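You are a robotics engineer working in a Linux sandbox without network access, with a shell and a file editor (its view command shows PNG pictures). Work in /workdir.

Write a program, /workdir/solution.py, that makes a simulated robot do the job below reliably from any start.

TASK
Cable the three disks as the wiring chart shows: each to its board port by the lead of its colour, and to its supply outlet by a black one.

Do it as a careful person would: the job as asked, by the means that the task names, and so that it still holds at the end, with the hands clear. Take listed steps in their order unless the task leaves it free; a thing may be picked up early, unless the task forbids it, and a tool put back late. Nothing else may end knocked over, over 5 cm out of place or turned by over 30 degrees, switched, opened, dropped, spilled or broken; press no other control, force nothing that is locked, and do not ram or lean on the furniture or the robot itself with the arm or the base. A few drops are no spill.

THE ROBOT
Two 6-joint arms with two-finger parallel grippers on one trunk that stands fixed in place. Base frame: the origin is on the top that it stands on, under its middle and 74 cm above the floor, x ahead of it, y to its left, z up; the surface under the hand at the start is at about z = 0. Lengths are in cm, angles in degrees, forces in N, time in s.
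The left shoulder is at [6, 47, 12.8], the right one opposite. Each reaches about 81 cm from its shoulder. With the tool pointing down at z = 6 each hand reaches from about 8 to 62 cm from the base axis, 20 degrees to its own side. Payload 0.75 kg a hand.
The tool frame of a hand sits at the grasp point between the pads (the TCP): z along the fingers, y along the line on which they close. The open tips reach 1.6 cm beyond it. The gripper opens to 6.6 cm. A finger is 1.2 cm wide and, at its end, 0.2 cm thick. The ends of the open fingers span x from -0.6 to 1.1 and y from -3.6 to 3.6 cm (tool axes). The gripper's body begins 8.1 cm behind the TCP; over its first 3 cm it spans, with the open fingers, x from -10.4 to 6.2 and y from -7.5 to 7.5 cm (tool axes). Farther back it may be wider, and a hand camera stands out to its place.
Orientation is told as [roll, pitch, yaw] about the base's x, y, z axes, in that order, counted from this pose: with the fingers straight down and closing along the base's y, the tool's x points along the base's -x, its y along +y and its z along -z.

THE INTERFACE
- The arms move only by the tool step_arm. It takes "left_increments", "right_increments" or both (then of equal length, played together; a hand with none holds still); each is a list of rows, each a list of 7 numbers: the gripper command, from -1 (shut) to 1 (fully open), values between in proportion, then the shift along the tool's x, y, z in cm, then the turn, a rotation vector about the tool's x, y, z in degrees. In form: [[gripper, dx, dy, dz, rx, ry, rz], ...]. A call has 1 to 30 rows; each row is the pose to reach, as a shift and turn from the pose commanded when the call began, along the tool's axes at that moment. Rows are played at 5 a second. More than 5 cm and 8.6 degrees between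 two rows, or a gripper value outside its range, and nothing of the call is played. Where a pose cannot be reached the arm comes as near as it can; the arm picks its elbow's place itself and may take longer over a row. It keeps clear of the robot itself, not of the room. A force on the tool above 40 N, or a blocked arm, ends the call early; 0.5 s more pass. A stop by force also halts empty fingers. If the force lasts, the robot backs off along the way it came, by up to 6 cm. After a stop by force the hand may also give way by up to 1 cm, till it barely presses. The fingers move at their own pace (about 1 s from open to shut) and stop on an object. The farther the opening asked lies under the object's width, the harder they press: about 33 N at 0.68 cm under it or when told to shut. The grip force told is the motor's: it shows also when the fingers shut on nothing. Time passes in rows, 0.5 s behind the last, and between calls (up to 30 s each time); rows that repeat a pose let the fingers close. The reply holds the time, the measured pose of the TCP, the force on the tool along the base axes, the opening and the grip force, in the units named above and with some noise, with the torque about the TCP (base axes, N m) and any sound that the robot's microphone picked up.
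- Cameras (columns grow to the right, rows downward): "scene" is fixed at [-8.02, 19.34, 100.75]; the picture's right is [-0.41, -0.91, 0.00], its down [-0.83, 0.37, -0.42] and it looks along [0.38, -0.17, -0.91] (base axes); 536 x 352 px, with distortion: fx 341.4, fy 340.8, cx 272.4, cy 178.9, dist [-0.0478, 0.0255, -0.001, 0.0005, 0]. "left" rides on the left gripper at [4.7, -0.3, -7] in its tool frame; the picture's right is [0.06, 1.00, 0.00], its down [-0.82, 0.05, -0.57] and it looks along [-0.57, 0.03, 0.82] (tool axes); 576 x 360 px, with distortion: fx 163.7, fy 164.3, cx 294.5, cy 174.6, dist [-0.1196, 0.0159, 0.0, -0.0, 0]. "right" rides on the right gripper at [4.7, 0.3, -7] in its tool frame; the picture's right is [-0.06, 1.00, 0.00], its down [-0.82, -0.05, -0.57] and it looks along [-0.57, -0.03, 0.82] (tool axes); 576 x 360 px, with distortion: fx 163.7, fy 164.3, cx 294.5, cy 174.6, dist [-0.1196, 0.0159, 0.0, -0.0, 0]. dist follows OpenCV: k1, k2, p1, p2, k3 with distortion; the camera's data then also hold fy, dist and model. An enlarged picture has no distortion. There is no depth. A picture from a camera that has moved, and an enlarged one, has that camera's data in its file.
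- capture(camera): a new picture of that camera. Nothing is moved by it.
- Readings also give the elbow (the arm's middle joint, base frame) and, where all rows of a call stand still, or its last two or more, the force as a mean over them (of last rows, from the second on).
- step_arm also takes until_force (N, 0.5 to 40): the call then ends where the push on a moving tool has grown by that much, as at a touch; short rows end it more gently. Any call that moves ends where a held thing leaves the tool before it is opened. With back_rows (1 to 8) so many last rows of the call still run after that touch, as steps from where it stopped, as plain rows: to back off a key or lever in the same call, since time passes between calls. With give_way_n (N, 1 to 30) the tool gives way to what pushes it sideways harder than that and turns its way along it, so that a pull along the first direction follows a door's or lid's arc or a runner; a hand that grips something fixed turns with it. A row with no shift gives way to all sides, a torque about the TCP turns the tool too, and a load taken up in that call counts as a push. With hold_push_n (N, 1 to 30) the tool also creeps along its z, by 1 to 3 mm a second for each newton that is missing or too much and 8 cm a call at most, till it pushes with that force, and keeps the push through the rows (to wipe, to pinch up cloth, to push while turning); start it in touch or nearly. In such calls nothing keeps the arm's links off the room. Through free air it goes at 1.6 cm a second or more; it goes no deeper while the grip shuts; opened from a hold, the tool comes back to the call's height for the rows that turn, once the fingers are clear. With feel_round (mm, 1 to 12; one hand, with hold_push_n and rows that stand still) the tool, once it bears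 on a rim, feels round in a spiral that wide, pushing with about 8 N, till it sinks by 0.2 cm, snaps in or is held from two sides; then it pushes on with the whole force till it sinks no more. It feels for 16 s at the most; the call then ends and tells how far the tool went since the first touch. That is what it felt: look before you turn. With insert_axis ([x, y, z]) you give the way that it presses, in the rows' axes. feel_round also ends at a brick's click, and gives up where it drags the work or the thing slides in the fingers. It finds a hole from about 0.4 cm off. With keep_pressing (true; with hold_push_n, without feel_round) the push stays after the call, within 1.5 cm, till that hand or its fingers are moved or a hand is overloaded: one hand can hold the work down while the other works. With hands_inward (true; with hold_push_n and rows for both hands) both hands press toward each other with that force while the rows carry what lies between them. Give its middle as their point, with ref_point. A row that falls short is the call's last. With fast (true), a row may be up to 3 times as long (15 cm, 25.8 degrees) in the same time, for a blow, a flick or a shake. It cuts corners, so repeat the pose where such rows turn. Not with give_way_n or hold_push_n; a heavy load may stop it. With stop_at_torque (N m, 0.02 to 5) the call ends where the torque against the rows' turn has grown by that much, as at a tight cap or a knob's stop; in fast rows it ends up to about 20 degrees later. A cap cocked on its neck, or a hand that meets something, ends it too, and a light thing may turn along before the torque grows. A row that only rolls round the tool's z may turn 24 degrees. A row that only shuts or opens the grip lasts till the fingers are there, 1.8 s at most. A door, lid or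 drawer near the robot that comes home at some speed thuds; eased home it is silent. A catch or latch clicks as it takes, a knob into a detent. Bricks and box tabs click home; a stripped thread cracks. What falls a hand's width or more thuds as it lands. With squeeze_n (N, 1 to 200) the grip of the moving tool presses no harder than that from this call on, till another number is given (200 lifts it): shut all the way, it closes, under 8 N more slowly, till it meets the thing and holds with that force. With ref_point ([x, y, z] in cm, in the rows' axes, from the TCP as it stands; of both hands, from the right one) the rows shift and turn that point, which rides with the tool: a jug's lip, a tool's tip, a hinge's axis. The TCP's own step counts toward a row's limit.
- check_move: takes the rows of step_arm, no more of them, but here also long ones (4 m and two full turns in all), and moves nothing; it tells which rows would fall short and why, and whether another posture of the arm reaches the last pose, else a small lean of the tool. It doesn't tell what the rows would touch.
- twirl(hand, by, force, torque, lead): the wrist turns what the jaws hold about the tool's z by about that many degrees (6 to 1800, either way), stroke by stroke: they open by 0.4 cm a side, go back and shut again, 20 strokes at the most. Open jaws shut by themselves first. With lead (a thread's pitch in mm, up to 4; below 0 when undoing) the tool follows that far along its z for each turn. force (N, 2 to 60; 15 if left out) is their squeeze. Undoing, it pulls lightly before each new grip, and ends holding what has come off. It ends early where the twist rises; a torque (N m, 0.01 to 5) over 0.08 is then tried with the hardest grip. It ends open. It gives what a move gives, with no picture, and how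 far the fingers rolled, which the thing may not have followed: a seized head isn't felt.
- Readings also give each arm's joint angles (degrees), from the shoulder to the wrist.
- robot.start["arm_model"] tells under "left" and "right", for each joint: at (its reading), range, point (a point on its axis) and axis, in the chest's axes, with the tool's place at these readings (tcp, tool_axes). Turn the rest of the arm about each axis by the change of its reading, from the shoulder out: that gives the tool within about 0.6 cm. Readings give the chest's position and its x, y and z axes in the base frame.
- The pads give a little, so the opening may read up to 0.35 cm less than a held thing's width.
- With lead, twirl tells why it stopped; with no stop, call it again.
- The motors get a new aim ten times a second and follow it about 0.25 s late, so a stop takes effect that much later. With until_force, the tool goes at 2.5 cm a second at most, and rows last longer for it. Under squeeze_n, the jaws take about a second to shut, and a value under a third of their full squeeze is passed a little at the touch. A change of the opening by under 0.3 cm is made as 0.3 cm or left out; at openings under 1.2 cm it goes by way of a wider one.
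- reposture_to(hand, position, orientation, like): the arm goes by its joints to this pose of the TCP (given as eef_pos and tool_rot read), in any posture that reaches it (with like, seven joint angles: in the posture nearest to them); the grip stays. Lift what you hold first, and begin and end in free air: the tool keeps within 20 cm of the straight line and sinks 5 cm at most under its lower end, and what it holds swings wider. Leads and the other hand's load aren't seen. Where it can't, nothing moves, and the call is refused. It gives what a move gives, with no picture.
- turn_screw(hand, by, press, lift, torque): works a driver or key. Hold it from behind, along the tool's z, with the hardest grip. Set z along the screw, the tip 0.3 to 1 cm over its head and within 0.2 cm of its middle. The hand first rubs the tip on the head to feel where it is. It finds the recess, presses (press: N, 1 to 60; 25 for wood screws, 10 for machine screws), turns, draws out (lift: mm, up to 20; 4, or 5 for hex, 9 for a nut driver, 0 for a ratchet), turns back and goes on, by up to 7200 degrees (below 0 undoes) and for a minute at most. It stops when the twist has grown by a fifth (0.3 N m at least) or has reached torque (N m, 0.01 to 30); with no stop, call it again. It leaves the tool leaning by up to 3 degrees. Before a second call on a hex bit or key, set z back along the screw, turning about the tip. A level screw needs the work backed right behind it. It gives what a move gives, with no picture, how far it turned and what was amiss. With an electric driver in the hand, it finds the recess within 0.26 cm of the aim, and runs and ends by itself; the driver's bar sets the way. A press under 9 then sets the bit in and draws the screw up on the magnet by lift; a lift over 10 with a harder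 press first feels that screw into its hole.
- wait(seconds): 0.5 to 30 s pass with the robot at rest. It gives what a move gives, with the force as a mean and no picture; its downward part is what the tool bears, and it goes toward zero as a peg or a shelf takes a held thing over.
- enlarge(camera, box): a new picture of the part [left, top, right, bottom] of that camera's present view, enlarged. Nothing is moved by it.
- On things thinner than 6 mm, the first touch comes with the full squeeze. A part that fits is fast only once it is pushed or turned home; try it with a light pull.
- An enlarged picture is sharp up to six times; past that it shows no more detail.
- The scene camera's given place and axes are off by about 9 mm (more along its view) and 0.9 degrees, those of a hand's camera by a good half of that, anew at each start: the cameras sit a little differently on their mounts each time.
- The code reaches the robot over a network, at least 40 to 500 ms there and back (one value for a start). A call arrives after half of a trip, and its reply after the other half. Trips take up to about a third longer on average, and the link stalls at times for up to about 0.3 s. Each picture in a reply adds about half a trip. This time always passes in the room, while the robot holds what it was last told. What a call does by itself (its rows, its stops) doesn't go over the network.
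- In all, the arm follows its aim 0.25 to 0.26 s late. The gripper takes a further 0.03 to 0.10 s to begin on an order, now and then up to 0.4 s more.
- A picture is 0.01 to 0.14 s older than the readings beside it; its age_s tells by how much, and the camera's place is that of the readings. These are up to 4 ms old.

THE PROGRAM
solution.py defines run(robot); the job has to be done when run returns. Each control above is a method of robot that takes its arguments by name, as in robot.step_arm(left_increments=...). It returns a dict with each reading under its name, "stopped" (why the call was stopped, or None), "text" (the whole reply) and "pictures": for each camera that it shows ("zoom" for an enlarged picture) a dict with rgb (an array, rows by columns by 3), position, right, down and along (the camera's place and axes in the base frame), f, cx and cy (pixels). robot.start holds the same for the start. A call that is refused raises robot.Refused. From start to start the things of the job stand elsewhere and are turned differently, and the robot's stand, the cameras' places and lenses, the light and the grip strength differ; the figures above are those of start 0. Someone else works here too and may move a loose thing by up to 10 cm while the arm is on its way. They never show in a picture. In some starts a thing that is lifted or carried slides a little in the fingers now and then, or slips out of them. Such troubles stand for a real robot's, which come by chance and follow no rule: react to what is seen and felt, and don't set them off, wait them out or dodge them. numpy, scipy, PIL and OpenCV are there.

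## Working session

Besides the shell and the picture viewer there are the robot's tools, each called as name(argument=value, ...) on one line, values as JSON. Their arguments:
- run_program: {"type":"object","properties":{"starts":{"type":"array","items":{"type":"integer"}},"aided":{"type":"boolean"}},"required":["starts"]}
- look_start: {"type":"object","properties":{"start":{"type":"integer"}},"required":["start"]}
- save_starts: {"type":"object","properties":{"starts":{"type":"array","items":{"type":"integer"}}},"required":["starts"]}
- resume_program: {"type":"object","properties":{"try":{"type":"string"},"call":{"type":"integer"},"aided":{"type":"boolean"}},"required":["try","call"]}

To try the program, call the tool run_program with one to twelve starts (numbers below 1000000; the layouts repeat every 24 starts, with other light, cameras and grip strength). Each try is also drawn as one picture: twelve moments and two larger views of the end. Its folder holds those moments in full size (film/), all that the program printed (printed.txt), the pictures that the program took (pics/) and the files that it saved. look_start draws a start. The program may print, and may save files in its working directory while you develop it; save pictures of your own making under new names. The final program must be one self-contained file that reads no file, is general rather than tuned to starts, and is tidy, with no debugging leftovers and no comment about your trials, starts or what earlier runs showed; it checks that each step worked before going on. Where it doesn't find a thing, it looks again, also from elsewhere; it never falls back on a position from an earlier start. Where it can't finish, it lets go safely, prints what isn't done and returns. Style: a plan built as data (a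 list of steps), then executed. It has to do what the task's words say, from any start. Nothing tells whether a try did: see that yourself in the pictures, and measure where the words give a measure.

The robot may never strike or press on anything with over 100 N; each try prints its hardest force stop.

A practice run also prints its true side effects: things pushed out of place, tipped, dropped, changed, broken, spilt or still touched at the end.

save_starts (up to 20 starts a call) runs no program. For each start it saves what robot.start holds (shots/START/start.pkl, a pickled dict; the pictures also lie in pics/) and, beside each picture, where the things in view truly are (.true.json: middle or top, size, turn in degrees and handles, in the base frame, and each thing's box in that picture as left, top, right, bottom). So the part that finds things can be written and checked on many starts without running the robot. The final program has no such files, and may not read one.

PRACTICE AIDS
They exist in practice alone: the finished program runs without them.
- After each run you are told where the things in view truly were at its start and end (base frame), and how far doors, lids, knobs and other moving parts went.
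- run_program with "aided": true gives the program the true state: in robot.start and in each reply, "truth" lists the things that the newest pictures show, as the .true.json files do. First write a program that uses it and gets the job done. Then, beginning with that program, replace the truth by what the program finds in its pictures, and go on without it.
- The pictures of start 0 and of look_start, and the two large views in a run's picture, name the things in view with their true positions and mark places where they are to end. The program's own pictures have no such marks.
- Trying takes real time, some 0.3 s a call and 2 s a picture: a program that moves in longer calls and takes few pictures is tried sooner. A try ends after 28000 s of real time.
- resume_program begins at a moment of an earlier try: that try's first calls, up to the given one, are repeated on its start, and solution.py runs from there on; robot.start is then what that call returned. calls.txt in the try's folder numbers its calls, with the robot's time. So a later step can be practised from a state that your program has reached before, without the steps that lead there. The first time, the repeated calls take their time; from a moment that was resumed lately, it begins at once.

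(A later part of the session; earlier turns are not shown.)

```bash
cd /workdir; ls; wc -l src/*; cat src/80_plugging.py
```

```text
__pycache__
armfit.py
ba0.py
ba1.pkl
ba1.py
ba2.pkl
ba2.py
build.sh
cal_all.pkl
chk.py
dev.py
e1.py
e10.py
e11.py
e12.py
e2.py
e3.py
e4.py
e5.py
e6.py
e7.py
e8.py
e9.py
ed.py
ff.py
final_candidate_a.py
geo.py
holds.pkl
hv.py
l4.sh
layouts.pkl
lg.sh
lib0.py
mont.py
nt.sh
pics
ps.py
ps2.py
pv.py
runs
s1.txt
s2.txt
shots
sim.py
sim2.py
sim_all.txt
sn.sh
solution.py
sp.py
src
src_024
src_025
src_029
src_030
src_034
src_036
src_037
src_038
src_042
src_044
src_045
start0
strip.py
t1.py
t10.py
t11.py
t12.py
t13.py
t14.py
t15.py
t16.py
t17.py
t18.py
t19.py
t2.py
t20.py
t21.py
t22.py
t23.py
t24.py
t25.py
t26.py
t27.py
t28.py
t29.py
t3.py
t30.py
t31.py
t32.py
t33.py
t34.py
t35.py
t4.py
t40.py
t41.py
t42.py
t43.py
t44.py
t45.py
t46.py
t47.py
t48.py
t49.py
t5.py
t50.py
t51.py
t52.py
t53.py
t54.py
t55.py
t6.py
t60.py
t61.py
t62.py
t62a.txt
t63.py
t64.py
t7.py
t70.py
t71.py
t72.py
t73.py
t74.py
t75.py
t76.py
t77.py
t78.py
t79.py
t8.py
t9.py
traym.py
v
vw.py
wd.py
x1.py
x10.py
x11.py
x12.py
x13.py
x14.py
x2.py
x3.py
x4.py
x5.py
x6.py
x7.py
x8.py
x9.py
xc.py
xlib.py
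   168 src/10_geometry.py
   188 src/20_picture.py
    99 src/30_tray.py
   245 src/40_plug.py
    64 src/45_chart.py
   191 src/50_arm.py
   152 src/55_room.py
   173 src/60_body.py
   141 src/65_survey.py
   163 src/70_lead.py
   481 src/75_taking.py
   249 src/80_plugging.py
   108 src/90_plan.py
   137 src/95_job.py
  2559 total
# ---------------------------------------------------------------- plugging in

FORCES = (4, 13, 21, 28, 34, 40)  # newtons
# Where a nose is set down on a socket, try after try; y counts away from the socket next to it.
SPOTS = ((0, 0), (-0.1, 0), (0, 0.9), (0.1, 0), (-0.35, 0.6), (0.35, 0.6), (0, -0.08), (-0.35, -0.3), (0, 0.08))
PLAY = np.array([0.35, 0.7, 0.4, 0.5, 0.6, 0.4]) * DEG  # a joint that has turned so far has taken up its friction
RIM = 0.56  # a plug on a socket's rim stands out by about this much


def way_in(room, arm, end, place):
    """Joint angles from above a socket down to where a plug at this place in the hand is home, or None."""
    hand = room.tray @ end.socket @ inverse(place)
    paths = (straight_to(arm, hand, raised(hand, height)) for height in (13, 9, 5.7))
    path = next((path for path in paths if path is not None), None)
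    return path if path is not None and room.clearance({arm: path[-1]}, opening=3.0)[0] > 0.1 else None


def ways_in(body, end):
    """Choose the slant of the fingers for an end. Returns each arm's way to the socket with it, or None."""
    for end.best_slant in SLANT - np.arange(0, 29, 7) * DEG:
        paths = {arm: way_in(body.room, arm, end, inverse(gripping(end.best_slant))) for arm in body.arms}
        spare = (way_in(body.room, arm, end, inverse(gripping(end.best_slant + 5 * DEG))) for arm in body.arms)
        if any(path is not None for path in spare):
            break
    return paths


def well_held(end):
    """Whether a plug sits in the fingers so that it can be pushed home."""
    tip = apply(inverse(end.place), (0, 0, TIP))
    return -1.1 < tip[0] < 0.6 and -LENGTH < tip[2] < -NOSE - 0.5 and 15 * DEG < end.slant < 78 * DEG


def waiting_postures(room, lead, end, arm, path):
    """Joint angles, best first, in which a hand keeps its end of a lead to the side while the other
    arm goes along path, so that the cable hangs short and ahead of that arm's hand."""
    waiter, anchor, found = end.arm, lead.other(end).anchor({arm: path[-1]})[0], []
    for x, y, z, turn, pitch in itertools.product((4, 1, -2), (12, 15, 18), (4, 8, 12, 15), (0, 35, 70),
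                                                  (85, 60) if end.state == "pinched" else (50, 70)):
        point = anchor + room.tray[:3, :3] @ (x, -waiter.chain.sign * y, z)
        R = pointing(waiter.chain.sign * (90 - turn) * DEG, pitch * DEG)
        for angles in waiter.postures(pose(point - R @ apply(end.place, (0, 0, -LENGTH - STUB)), R))[:1]:
            paths = {arm: path[[0, -1]], waiter: np.array([angles] * 2)}
            margin = min(room.apart(paths).min() - 2.5, room.clearance({waiter: angles})[0] - 2, lead.slack(paths).min())
            if margin > -1:
                merit = 3 * min(margin, 0.7) + min(room.clearance({waiter: angles}, True)[0], 1) / 1.5 + ease(angles)
                merit += min(x, 1) / 3 + math.hypot(y, z - 6) / 4
                found.append((merit - np.abs(angles - waiter.aim).sum() / 3, angles))
    return room.best_first(found)


def carry_between(body, lead, choices):
    """Take both hands to one of choices by stages, so that the cable between them forms no loop that could catch on a hand."""
    for part in (1 / 4, 1 / 3, 1 / 2) * bool(choices):
        stage = lead.stage(choices[0], part)
        now, then, last = body.room.margins({arm: np.array([arm.aim, stage[arm], choices[0][arm]]) for arm in stage}).T
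        in_range = all(arm.within(angles) for arm, angles in stage.items())
        note("stage", in_range, then)
        if in_range and (then > np.minimum(np.minimum(now, last), 0) - 0.8).all() and body.travel(stage, *choices) is not stage:
            return
    body.travel(*choices)


def sight_socket(body, arm, end, plug):
    """The pose that a plug would have when home, as the hand's camera tells it.

    Edges that run side by side can be mistaken for each other, so the fit is begun from several places."""
    def fit(shift):
        return fit_shape(TRAY, [(picture, picture.camera)], tray @ pose(shift), np.array([0.3] * 3 + [0.6 * DEG] * 3), TRAY_REACHES)

    tray = body.room.tray
    picture = body.look(arm, apply(tray @ end.socket, cube((-3, 0, 0), (3, 9, 4))))
    picture.cover(around(plug, (0.6, end.kind.width / 2 + 0.1, 1.6)))
    seen, share = fit((0, 0, 0))
    others = [fit((k, y, k)) for y in (0, -0.25, 0.25, -0.5, 0.5) for k in (0, -0.16, 0.16)]
    for other, better in others + [refit_tray(picture, tray, 0.5, DEG)]:
        if better > share + 0.08:
            seen, share = other, better
    picture.e.update(tray=seen)
    note("socket", share, difference(tray @ end.socket, seen @ end.socket) / U6)
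    if share < 0.35:
        raise Trouble(f"{end.name} can't be seen")
    return seen @ end.socket


def line_up(body, arm, end):
    """Look at a plug just over its socket, and at that. Returns the pose that it will have when home."""
    body.nudge(arm, raised(body.room.tray @ end.socket, RIM + 1.3) @ inverse(end.place))
    check_hold(body, end)
    if not well_held(end):
        raise Trouble("the plug has slid in the fingers")
    return sight_socket(body, arm, end, end.plug)


def set_down(body, arm, end, socket):
    """Lower a plug's nose onto a socket.

    The joints come from the same side each time, so the hand misses alike, which is made up for."""
    def angles_for(plug):
        return reach(arm, inverse(arm.miss) @ plug @ inverse(end.place))

    over = raised(socket, RIM + 0.55)
    side = np.where(angles_for(over) - angles_for(socket) > -0.02 * DEG, PLAY, -PLAY)
    for _ in range(4):
        high, hand = angles_for(over), arm.hand_at(arm.aim)
        start = reach(arm, raised(hand, max(arm.hand_at(high)[2, 3] - hand[2, 3], 0)))
        body.play({arm: [start] + [high + side * k for k in (1, 1, 0.6, 0.25, 0)]}, hold=1)
        arm.miss = arm.hand @ inverse(arm.hand_at(arm.aim))
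        note("err", difference(over, end.plug) / U6)
        if np.linalg.norm(difference(over, end.plug)[:2]) < 0.04:
            break
    body.play({arm: np.linspace(arm.aim, angles_for(raised(socket, RIM - 0.25)), 4)[1:]})


def press(body, arm, end, force):
    """Push a plug down with a force, the hand keeping its place."""
    body.play({arm: [arm.aim]}, 3, arm.strain_for(end.place[:3, 3], -UP * force))


def slide_in(body, arm, end, socket):
    """Slide a nose along a socket's rim to the middle, which pushes aside a cable that lies there."""
    for most in (1.2, 0.25, 0.25, 0.2, 0.15, 0.15, 0.15):
        shift = np.clip(socket[:3, 3] - end.plug[:3, 3], -most, most) * (1, 1, 0)
        if np.linalg.norm(shift) < 0.12 or end.plug[2, 3] < socket[2, 3]:
            return
        goal = reach(arm, shifted(arm.hand_at(arm.aim), shift))
        body.play({arm: np.linspace(arm.aim, goal, 3 + round(6 * most))[1:]}, 1, arm.strain)
        note("slide", difference(socket, end.plug) / U6, arm.force)


def push(body, arm, end, socket, spot):
    """Push a plug harder and harder, unless it stands on the rim or has slid off. Tells whether it has snapped home."""
    snaps, before = body.heard["snap"], -math.inf
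    set_down(body, arm, end, socket @ pose(spot))
    for force in FORCES:
        stopped = not attempt(press, body, arm, end, force)
        note("push", force, difference(socket, end.plug) / U6, arm.force)
        x, y, depth = difference(socket, end.plug)[:3]
        if stopped or body.heard["snap"] > snaps or not min(before, -RIM) + 0.04 < depth < 0.8 - math.hypot(x, y):
            break
        if force == FORCES[0] and math.hypot(x, y) > 0.25:
            slide_in(body, arm, end, socket)
        before = depth
    return body.heard["snap"] > snaps


def draw_out(body, arm, end, socket):
    """Pull a plug up, harder and harder, till it is clear of its socket."""
    out = -difference(socket, end.plug)[2]
    body.glide(arm, raised(arm.hand_at(arm.aim), max(RIM + 0.6 - out, 0.5)), speed=0.6)
    for force in (8, 16, 24, 31):
        note("pull", force, difference(socket, end.plug) / U6, arm.force)
        if -difference(socket, end.plug)[2] > RIM + 0.15:
            return
        press(body, arm, end, -force)
    if -difference(socket, end.plug)[2] < RIM + 0.15:
        raise Trouble(f"the plug doesn't come out of {end.name}")


def standing_out(body, arm, end, socket):
    """By how much a plug stands out of its socket, as the hand's camera sees it. Where that can't be
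    measured, the less it shows there the more it is taken to stand out."""
    picture, kind = body.look(arm, around(socket, (0.6, 3.2, 3.2))), end.kind.sunk()
    place, share = refit_plug(picture, end.colour, kind, end.plug, HELD_SPREAD, 0.6)
    picture.cover(around(place, (0.6, kind.width / 2 + 0.1, 1.5)))
    tray, seen = fit_shape(TRAY, [(picture, picture.camera)], socket @ inverse(end.socket),
                           np.array([0.3] * 3 + [0.3 * DEG] * 3), (14, *TRAY_REACHES))
    eye, shoulder = apply(inverse(tray @ end.socket), [picture.camera[:3, 3], apply(place, (kind.thickness / 2, 0, -NOSE))])
    shoulder += (eye - shoulder) * (kind.thickness / 2 - shoulder[0]) / (eye - shoulder)[0]
    picture.e.update(tray=tray, socket=end.socket, given=socket)
    note("stands out", share, seen, shoulder + (0, 0, NOSE), difference(end.plug, place) / U6, difference(socket, tray @ end.socket)[:3])
    face = picture.project(apply(tray @ end.socket, grid((kind.thickness / 2, 0, -1.9), (0, 0.6, 0.8), 0.1)))
    if share < 0.6 if end.colour == "black" else sample(colour_masks(picture)[end.colour], face[None]).mean() < 0.1:
        share = min(share, 0.45)
    out = -shoulder[2] - NOSE
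    return out if share > 0.5 and abs(shoulder[1]) < 0.2 and out > -0.32 else 0.9 - 0.8 * share


def insert(body, arm, end):
    """Try spot after spot on a socket till the plug snaps home. Returns its pose then."""
    for x, y in SPOTS:
        socket = line_up(body, arm, end)
        note("spot", (x, y))
        if push(body, arm, end, socket, (x, -y if end.kind is WIDE else y, 0)):
            attempt(press, body, arm, end, 1)
            return socket
        draw_out(body, arm, end, socket)
    raise Trouble(f"the plug doesn't go into {end.name}")


def stand_aside(body, arm):
    """Take a hand whose wrist is bent backward off to its own side, for it swings forward as the wrist comes round."""
    hand, R = arm.hand_at(arm.aim), body.room.tray[:3, :3]
    if arm.aim[4] < 0:
        carry(body, arm, ([shifted(hand, R @ (x, -arm.chain.sign * y, z))] for y in (16, 12, 8) for x, z in ((-3, 3), (0, 3), (0, 0))))


def plug_in(body, lead, end, arm):
    """Put a plug into its socket and let go; the other hand follows if it has the other end."""
    room, other = body.room, lead.other(end)
    path = way_in(room, arm, end, end.place)
    if path is None:
        end.state = "lifted"
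        raise Trouble(f"the {arm.side} arm can't reach {end.name}")
    if other.arm:
        for each in lead.ends:
            if 0 < each.slant < 110 * DEG and each.plug[2, 2] > 0.3:
                turn_over(body, lead, each)
        path = way_in(room, arm, end, end.place)
        carry_between(body, lead, [{arm: path[0], other.arm: angles} for angles in waiting_postures(room, lead, other, arm, path)[:5]])
    else:
        body.travel({arm: path[0]})
    note("above", [(each.state, apply(inverse(room.tray), each.anchor({})[0])) for each in lead.ends])
    check_tray(body)
    end.become("seated", None, insert(body, arm, end))
    room.wiring += lead.arch() * lead.fitted
    withdraw(body, arm, end.kind.width + 0.6, *((4, 11) if end is lead.ends[0] else (8, 3)))
    if other.arm:
        stand_aside(body, arm)
    rest(body, arm)


def unplug(body, lead, end, arm):
    """Pull a plug out of its socket again and lift it, so that the other end hangs from it.

    The hand comes down from above, so that the cable doesn't get to lie on it."""
    room, grip = body.room, gripping(end.best_slant)
    rest(body, body.other(arm))
    arm.opening = end.kind.width + 1.0
    path = way_in(room, arm, end, inverse(backed(grip, 3)))
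    if path is None:
        raise Trouble(f"the {arm.side} arm can't reach {end.name}")
    body.travel({arm: path[0]})
    check_tray(body)
    body.nudge(arm, backed(room.tray @ end.socket @ grip, 3))
    place = sight_socket(body, arm, end, end.place)
    for distance in (1.5, 0.5, 0):
        body.nudge(arm, backed(place @ grip, distance), speed=0.6)
    body.grip(arm, 0)
    check_grip(arm, end.kind, "held")
    end.become("held", arm, inverse(arm.hand) @ place)
    if not attempt(draw_out, body, arm, end, place) and body.heard["snap"] - body.heard["pop"] > len(body.seated()):
        end.become("seated", None, place)
        raise Trouble(f"the plug is still in {end.name}")
    lead.other(end).become("hanging")
    draw_clear(body, arm)
    check_hold(body, end)
```

```bash
cd /workdir; cat src/60_body.py src/95_job.py src/90_plan.py
```

```text
# ---------------------------------------------------------------- moving and looking

def cube(centre, half):
    return np.asarray(centre, float) + np.array(list(itertools.product((-1, 1), repeat=3))) * half


def rows_at(marks, rows):
    """Rows of numbers taken at marks that may lie between them."""
    return np.column_stack([np.interp(marks, np.arange(len(rows)), column) for column in np.transpose(rows)])


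def durations(paths, speed):
    """How many rows each step of paths, a dict of rows of joint angles, takes at this many cm a row."""
    needs = []
    for arm, rows in paths.items():
        _, _, tcp, R = arm.chain.links(rows)
        needs += [np.linalg.norm(np.diff(tcp, axis=0), axis=1) / speed,
                  np.linalg.norm(np.diff(R, axis=0), axis=(1, 2)) / math.sqrt(2) / (5.8 * DEG),
                  np.abs(np.diff(rows, axis=0)).max(1) / (9 * DEG)]
    return np.max(needs, axis=0) + 1e-6


def timed(paths, speed):
    """Rows along paths, a dict of corners in joint angles, that start and end gently."""
    count = len(next(iter(paths.values())))
    at = np.linspace(0, count - 1, max(60, 3 * count))
    total = np.r_[0, np.cumsum(durations({arm: rows_at(at, corners) for arm, corners in paths.items()}, speed))]
    t = np.linspace(0, 1, math.ceil(total[-1] * 1.4) + 1)[1:]
    marks = np.interp((t - 0.4 * np.sin(2 * math.pi * t) / (2 * math.pi)) * total[-1], total, at)
    return {arm: rows_at(marks, corners) for arm, corners in paths.items()}


class Body:
    """Both arms, with the moves and looks that the job is made of."""

    def __init__(self, robot):
        self.robot = robot
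        self.left, self.right = self.arms = [Arm(side, robot.start) for side in ("left", "right")]
        self.room, self.sightings, self.plugs, self.handles, self.leads = Room(self.arms), [], [], [], {}
        self.time, self.heard = 0.0, collections.Counter()
        self.scene = None  # the scene camera's true pose, once it is known
        self.inspected = self.heard.copy()  # what had been heard when the plugs were last looked over

    def other(self, arm):
        return self.right if arm is self.left else self.left

    def seated(self):
        return [end for lead in self.leads.values() for end in lead.ends if end.state == "seated"]

    def call(self, control, **arguments):
        """Use one of the robot's controls, and take in the readings of its reply."""
        try:
            reply = getattr(self.robot, control)(**arguments)
        except self.robot.Refused as refusal:
            raise Trouble(f"{control} was refused: {refusal}") from refusal
        self.heard.update(re.findall("snap|pop|thud", " ".join(re.findall("^heard:.*", reply["text"], re.M))))
        if "left_eef_pos" in reply:
            self.time = reply["t"]
            for arm in self.arms:
                arm.read(reply)
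        return reply

    def verify(self, reply):
        """Raise Trouble if the robot has stopped or fallen short, or an arm isn't where it was told to be."""
        stopped = reply["stopped"] or " ".join(re.findall(".*out of reach.*", reply["text"]))
        astray = [arm for arm in self.arms if gap(arm.reading, arm.chain.tool(arm.told))[0] > 5.5
                  or np.abs(arm.joints - arm.told).max() > 18 * DEG]
        if stopped or astray:
            note("ASTRAY", [(arm.side[0], (arm.told / DEG).round(), ((arm.joints - arm.told) / DEG).round()) for arm in self.arms])
            for arm in self.arms:
                arm.take_command(arm.reading, arm.joints)
                arm.in_step = False
            raise Trouble(stopped or f"the {astray[0].side} arm hasn't followed")

    def get_in_step(self, arm):
        """If need be, command an arm's present aim outright, so that later rows count from a known pose."""
        if arm.in_step and np.abs(arm.joints - arm.told).max() < 4 * DEG:
            return
        note("RESYNC", arm.side, arm.in_step, (arm.told / DEG).round(), ((arm.joints - arm.told) / DEG).round())
        tool = arm.chain.tool(arm.told)
        turn = Rotation.from_matrix(tool[:3, :3] @ pointing(0, 0)).as_euler("xyz", degrees=True)
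        reply = self.call("reposture_to", hand=arm.side, position=tool[:3, 3].tolist(), orientation=turn.tolist(),
                          like=np.insert(arm.told / DEG, 2, 0).tolist())
        arm.take_command(tool, arm.told)
        arm.in_step = True
        self.verify(reply)

    def play(self, paths, hold=0, strain=None):
        """Play paths, a dict of rows of true joint angles, and hold the last row.

        strain tells how the joints are to press. Steps too long for a row are divided."""
        pressing = np.zeros(6) if strain is None else strain
        paths = {arm: np.vstack([np.r_[arm.aim, arm.strain]] + [np.r_[row, pressing] for row in [*rows] + [rows[-1]] * hold])
                 for arm, rows in paths.items()}
        needs = durations({arm: rows[:, :6] + rows[:, 6:] for arm, rows in paths.items()}, 3.3)
        marks = np.concatenate([np.linspace(k + 1, k, math.ceil(need - 0.02) or 1, endpoint=False)[::-1] for k, need in enumerate(needs)])
        for part in np.array_split(marks, math.ceil(len(marks) / 30)):
            parts = {arm: arm.rows(*np.split(rows_at(part, rows), 2, axis=1)) for arm, rows in paths.items()}
            reply = self.call("step_arm", **{f"{arm.side}_increments": rows for arm, (rows, _) in parts.items()})
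            for arm, (_, state) in parts.items():
                arm.told, arm.lead, arm.strain, arm.command = state
            self.verify(reply)

    def travel(self, *choices):
        """Take arms round whatever is in the way to the first of these goals that they can get to.

        A goal is a dict of joint angles."""
        for goals in choices:
            if all(arm.in_step and np.allclose(arm.aim, angles) for arm, angles in goals.items()):
                return goals
            corners = self.room.way(goals)
            if corners is not None:
                for arm in goals:
                    attempt(self.get_in_step, arm)
                self.play(timed(corners, 2.5 if any(arm.opening == 0 for arm in goals) else 3.2), hold=1)
                for arm in goals:
                    attempt(self.get_in_step, arm)
                return goals
        raise Trouble("there is no free way for the arm")

    def glide(self, arm, *hands, speed=2.5):
        """Move the hand on straight lines through these poses."""
        path = arm.track(hands, slack=0.3)
        if path is None:
            raise Trouble(f"the {arm.side} arm can't reach")
        self.play(timed({arm: path}, speed), hold=1)

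    def nudge(self, arm, goal, speed=1.2):
        """Move the hand by what it lacks to this pose."""
        self.glide(arm, goal @ inverse(arm.hand) @ arm.hand_at(arm.aim), speed=speed)

    def grip(self, arm, opening):
        arm.opening = float(np.clip(opening, 0, OPEN))
        row = [arm.opening / OPEN * 2 - 1] + [0.0] * 6
        self.verify(self.call("step_arm", **{f"{arm.side}_increments": [row] * 3}))

    def wait(self, seconds):
        self.call("wait", seconds=seconds)

    def overlook(self, points):
        """An enlarged picture of these points from the scene camera."""
        lens = self.robot.start["pictures"]["scene"]
        camera = camera_pose(lens) if self.scene is None else self.scene
        return Picture(self.call("enlarge", camera="scene", box=frame(lens, camera, points))["pictures"]["zoom"], camera)

    def peer(self, arm, points=None, box=None):
        """An enlarged picture of these points from a hand's camera, with the fingers marked as covering."""
        box = box or frame(arm.lens, arm.hand @ arm.mount, points)
        data = self.call("enlarge", camera=arm.side, box=box)["pictures"]["zoom"]
        arm.reading = camera_pose(data) @ inverse(arm.given_mount)
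        picture = Picture(data, arm.hand @ arm.mount)
        arm.cover_fingers(picture)
        return picture

    def look(self, arm, points):
        """As peer, for things farther off: the other arm is marked as covering, too."""
        picture, other = self.peer(arm, points), self.other(arm)
        centres, radii = spheres(other, (other.joints + other.offsets)[None])
        for local, radius in zip(apply(inverse(picture.camera), centres[0]), radii):
            if local[2] > max(radius + 1, 0.3 * np.linalg.norm(local)):
                size = (radius + 0.4) * picture.f * np.linalg.norm(local) / local[2] ** 2
                cv2.circle(picture.covered, picture.pixels(local).round().astype(int).tolist(), round(size), 1, -1)
        return picture

    def free_posture(self, arm, hands, margin):
        """The joint angles for the first of these poses that is in reach and in free space."""
        for hand in hands:
            for angles in arm.postures(hand):
                if self.room.margins({arm: angles[None]}).min() > margin:
                    return angles
        return None


# ---------------------------------------------------------------- the job

TRIES, PATIENCE = 9, 3000  # tries at one lead in a round; seconds after which nothing is tried again
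# Disks and kinds of lead, in the order in which standing cables are least in the hands' way.
ORDER = ((2, "data"), (3, "data"), (3, "power"), (2, "power"), (1, "power"), (1, "data"))


def free_hand(body, arm):
    """Open a hand that has nothing to hold, and take it out of the way."""
    if arm.opening < OPEN:
        attempt(withdraw, body, arm, max(arm.opening, arm.width + 1.0))
    attempt(rest, body, arm)


def take_stock(body, lead):
    """Find out what the hands still hold after a trouble. A plug that is felt but not seen is given up the third time."""
    body.wait(1)
    for end in lead.ends:
        if end.arm and not attempt(check_hold, body, end):
            lead.failures[end] += 1
            if lead.failures[end] > 2 or not attempt(check_grip, end.arm, end.kind, end.state):
                lead.failures[end] = 0
                end.become("hanging")
        elif end.state == "held" and not well_held(end):
            end.state = "lifted"
    lead.settle()
    for arm in body.arms:
        if all(end.arm is not arm for end in lead.ends):
            free_hand(body, arm)
    attempt(check_tray, body)
    for end in lead.ends:
        if lead.other(end).state == "hanging" and end.plug[2, 3] > DISK_TOP and body.room.distances(
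                end.anchor({})[0] * (1, 1, 0) + 5 * UP, True) < 3:
            attempt(draw_clear, body, end.arm)


def put_down(body, lead):
    """Lay down whatever the hands hold of a lead; one that hangs free is laid out along the table."""
    for end in lead.ends:
        arm = end.arm
        if arm and lead.other(end).state != "hanging":
            attempt(let_go, body, lead, end, arm)
        elif arm and attempt(body.travel, *({arm: angles} for angles in dangling(body, end))):
            hand = arm.hand_at(arm.aim)
            sides = sorted(np.arange(-24, 25, 6), key=lambda y: abs(abs(y - hand[1, 3]) - 20))
            attempt(carry, body, arm, ([pose((hand[0, 3], y, z), hand[:3, :3])] for z in (6, 10, 15) for y in sides))
        if end.arm:
            end.become("hanging")
            free_hand(body, arm)
    lead.settle()


def fit_lead(body, key):
    """Get both ends of a lead into their sockets, planning anew after each trouble.

    Where one step fails again and again, the lead is laid down and begun afresh."""
    room, lead = body.room, body.leads[key]
    room.lead, room.wiring = lead, [box for other in body.leads.values() if other.fitted for box in other.arch()]
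    for room.doubt in range(TRIES):
        if lead.fitted or (body.time > PATIENCE and lead.failures):
            break
        step = Step(scan_table, None, None)
        try:
            if lead.lying:
                scan_table(body, lead.colour, (0, 0, 35, -35)[room.doubt % 4])
            for step in plan_lead(body, lead):
                note(step.action.__name__.upper(), step.arm.side, step.end.name, len(LOG), clock()); TAG[0] = step.action.__name__
                step.action(body, lead, step.end, step.arm, *step.details)
                snapshot(body)
        except Trouble as trouble:
            print(f"{lead.name}: {trouble}")
            snapshot(body, True)
            lead.failures.update([step[:3], step.action])
            take_stock(body, lead)
            if lead.failures[step[:3]] % 4 == 0 and all(end.state != "seated" for end in lead.ends):
                put_down(body, lead)
    put_down(body, lead)
    room.lead, room.doubt = None, 0


def inspect(body):
    """Look at each plug that was put in, to see that it is still home. One that isn't counts as loose again.

    For each plug that was heard to pop out unasked, the one that looks most doubtful does so too."""
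    room, ends, doubts = body.room, body.seated(), collections.defaultdict(list)
    if body.heard == body.inspected:
        return
    TAG[0] = "inspect"
    rest(body, *body.arms)
    check_tray(body)
    for arm in body.arms:
        rest(body, body.other(arm))
        own = sorted((end for end in ends if (end.socket[1, 3] > 0) == (arm is body.left)), key=lambda end: tuple(end.socket[:2, 3]))
        for turn, end in itertools.product((15, 35, -10, 50), own):
            azimuth = yaw_of(room.tray) + arm.chain.sign * turn * DEG
            if min(doubts[end], default=1) > 0.15 and watch(body, arm, middle_of(end.place), azimuth, 52 * DEG, 22, (0, -10, 10)):
                doubts[end].append(standing_out(body, arm, end, room.tray @ end.socket))
                note("INSPECT", end.name, len(LOG), doubts[end][-1])
    popped = len(ends) - body.heard["snap"] + body.heard["pop"]
    for rank, end in enumerate(sorted(ends, key=lambda end: -sum(doubts[end]))):
        if (rank < popped and sum(doubts[end]) > 0.3) or min(doubts[end], default=0) > 0.58:
            print(f"The plug has come out of {end.name}.")
            end.become("loose")
    for lead in body.leads.values():
        lead.settle()
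    body.heard["pop"] = body.heard["snap"] - len(body.seated())
    body.inspected = body.heard.copy()


def survey(body):
    """Find the tray, correct the arms' models and read the chart."""
    rest(body, *body.arms)
    locate_tray(body)
    for arm in (body.right, body.left):
        learn_arm(body, arm)
    check_tray(body)
    body.leads = leads_for(body.room, study_chart(body))


def clear_hands(body):
    for arm in body.arms:
        free_hand(body, arm)


ROUND = [*((fit_lead, key) for key in ORDER), (inspect,)]  # later rounds do only what is left to do
JOB = [(survey,), *ROUND, *ROUND, *ROUND, (clear_hands,)]


def run(robot):
    body = Body(robot)
    for action, *arguments in JOB:
        if not any(attempt(action, body, *arguments) for _ in range(3)) and not body.leads:
            print("No lead is fitted.")
            return
    for lead in body.leads.values():
        if not lead.fitted:
            print(f"Not done: {lead.name}.")
# ---------------------------------------------------------------- the plan

Step = collections.namedtuple("Step", "action end arm details", defaults=((),))
# Ways to grip a plug on the table: the fingers' slant, whether the camera is turned toward the cable,
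# and how far behind the nose's end the fingertips are.
TABLE_GRIPS = (*((slant, False, 2.2) for slant in (50, 58, 68, 46, 75, 90)), (90, True, 2.2),
               (90, False, 1.1), (90, True, 1.1), (112, True, 1.15), (130, True, 1.25))


def room_on_table(room, arm, path, opening):
    """By how much an open hand that goes along path keeps clear of the things on the table."""
    centres, radii = spheres(arm, path, opening)
    return (room.distances(centres, True) - radii).min() if (centres[..., 2] - radii).min() > -0.4 else -1.0


def ways_to_pick(body, lead):
    """The steps that pick up one of the plugs seen, each with its cost. A plug gripped askew turns on the table."""
    room = body.room
    for plug, arm, (slant, turned, back), skew in itertools.product(body.plugs, body.arms, TABLE_GRIPS, (0, 16, -16)):
        square = gripping(slant * DEG, plug.kind.thickness / 2 - 0.07 - 0.52 * abs(math.cos(slant * DEG)), turned, back)
        grip = pose(between_pads(square), rot((skew * DEG, 0, 0))) @ pose(-between_pads(square)) @ square
        path = approach(arm, plug.place @ grip)
        if path is None or arm.track([raised(plug.place @ grip, 5)], path[-1]) is None:
            continue
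        margin = room_on_table(room, arm, path, plug.kind.width + 1.4)
        cost = 5 + abs(slant - 50) / 40 + 0.7 * (slant > 70) + 0.8 * (slant > 80) + abs(skew) / 10 - ease(path) - min(margin, 3) / 2 - 3 * min(plug.score, 0.6)
        cost += 50 * np.clip(plug.crowding - 0.11, 0, 0.25)
        for end in lead.ends:
            if end.kind is plug.kind and margin > 0.5:
                usable = slant == 50 or (slant < 70 and way_in(room, arm, end, inverse(square)) is not None)
                state = "held" if usable else "lifted" if back > 2 else "pinched"
                yield room.vaguely(cost), Step(pick, end, arm, (plug, grip, state))


def ways_to_drag(body, lead):
    """The steps, best first, that draw a lead into the open by one of the handles seen."""
    room, found = body.room, []
    for (point, azimuth, opening), arm, turn, pitch in itertools.product(body.handles, body.arms, (0, math.pi), (0, 30 * DEG)):
        hand = backed(pose((*point[:2], 0.6 * math.sin(pitch)), pointing(azimuth + turn, pitch)), TIP)
        path = approach(arm, hand)
        if path is None or room_on_table(room, arm, path, opening) < 0.5:
            continue
        for shift in (12 * heading(k * 45 * DEG) for k in range(8)):
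            goal = point + shift
            merit = min(room.distances(goal), goal[0] - TABLE_EDGE - 3, 42 - np.linalg.norm(goal - room.tray[:3, 3]), 14)
            found.append(((merit - min(room.distances(point), 8) / 2) / 2 - pitch, (path[-1], arm, hand, shift, opening)))
    for angles, arm, hand, shift, opening in room.best_first(found):
        way = arm.track([raised(hand, 3), raised(shifted(hand, shift), 3)], angles)
        if way is not None and room_on_table(room, arm, way, opening) > 0.5:
            yield Step(drag, lead.ends[0], arm, (hand, shift, opening))


def cheapest_steps(body, lead):
    """The cheapest list of steps that gets both ends of a lead from where they are into their sockets.

    There may be none."""
    paths = {(arm, end): path for end in lead.ends for arm, path in ways_in(body, end).items()}

    def moves(states):
        """Each step that can come next, with its cost and the new states of the ends that it changes."""
        free = [arm for arm in body.arms if all(arm is not holder for _, holder in states.values())]
        if all(state == "lying" for state, _ in states.values()):
            for cost, step in ways_to_pick(body, lead):
                yield cost, step, {step.end: (step.details[2], step.arm), lead.other(step.end): ("hanging", None)}
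        for end, (state, arm) in states.items():
            other = states[lead.other(end)][0]
            for taker in free:
                if state == "hanging":
                    yield 2, Step(take, end, taker), {end: ("held", taker)}
                if state == "pinched":
                    yield 2, Step(hand_over, end, taker, ("held",)), {end: ("held", taker)}
                if state == "held" or (state == "lifted" and (lead.lying or abs(end.slant) < 95 * DEG)):
                    yield 3, Step(hand_over, end, taker, ("pinched",)), {end: ("pinched", taker)}
                if state == "seated" and other == "loose" and paths[taker, end] is not None:
                    yield (2 - 3 * ease(paths[taker, end]), Step(unplug, end, taker),
                           {end: ("held", taker), lead.other(end): ("hanging", None)})
            if arm and other in ("held", "lifted", "pinched"):
                yield 7, Step(let_go, end, arm), {end: ("hanging", None)}
            if arm and other == "seated":
                yield 12, Step(let_go, end, arm), {end: ("loose", None)}
            if state == "held" and other in ("held", "pinched", "seated") and paths[arm, end] is not None:
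                cost = 1 - 3 * ease(paths[arm, end]) + 6 * (other != "seated" and end is lead.ends[1])
                yield cost, Step(plug_in, end, arm), {end: ("seated", None)}

    open_plans, visited = [(0.0, {end: (end.state, end.arm) for end in lead.ends}, [])], []
    while open_plans:
        open_plans.sort(key=lambda plan: -plan[0])
        total, states, steps = open_plans.pop()
        if all(state == "seated" for state, _ in states.values()):
            return steps
        if states not in visited:
            visited.append(states)
            open_plans += [(total + cost + 0.7 * lead.failures[step[:3]] ** 2, {**states, **changes}, steps + [step])
                           for cost, step, changes in moves(states)]
    return []


def plan_lead(body, lead):
    """The next steps for a lead. One that can't well be picked off the table where it lies is drawn elsewhere."""
    steps = cheapest_steps(body, lead)
    if lead.lying and (not steps or lead.failures[pick] > 1 or (steps[0].details[0].crowding > 0.3 and body.room.doubt < 2)):
        lead.failures[pick] = 0
        steps = list(itertools.islice(ways_to_drag(body, lead), 1)) or steps
    if not steps:
        raise Trouble("there is no way to fit it")
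    return steps
```

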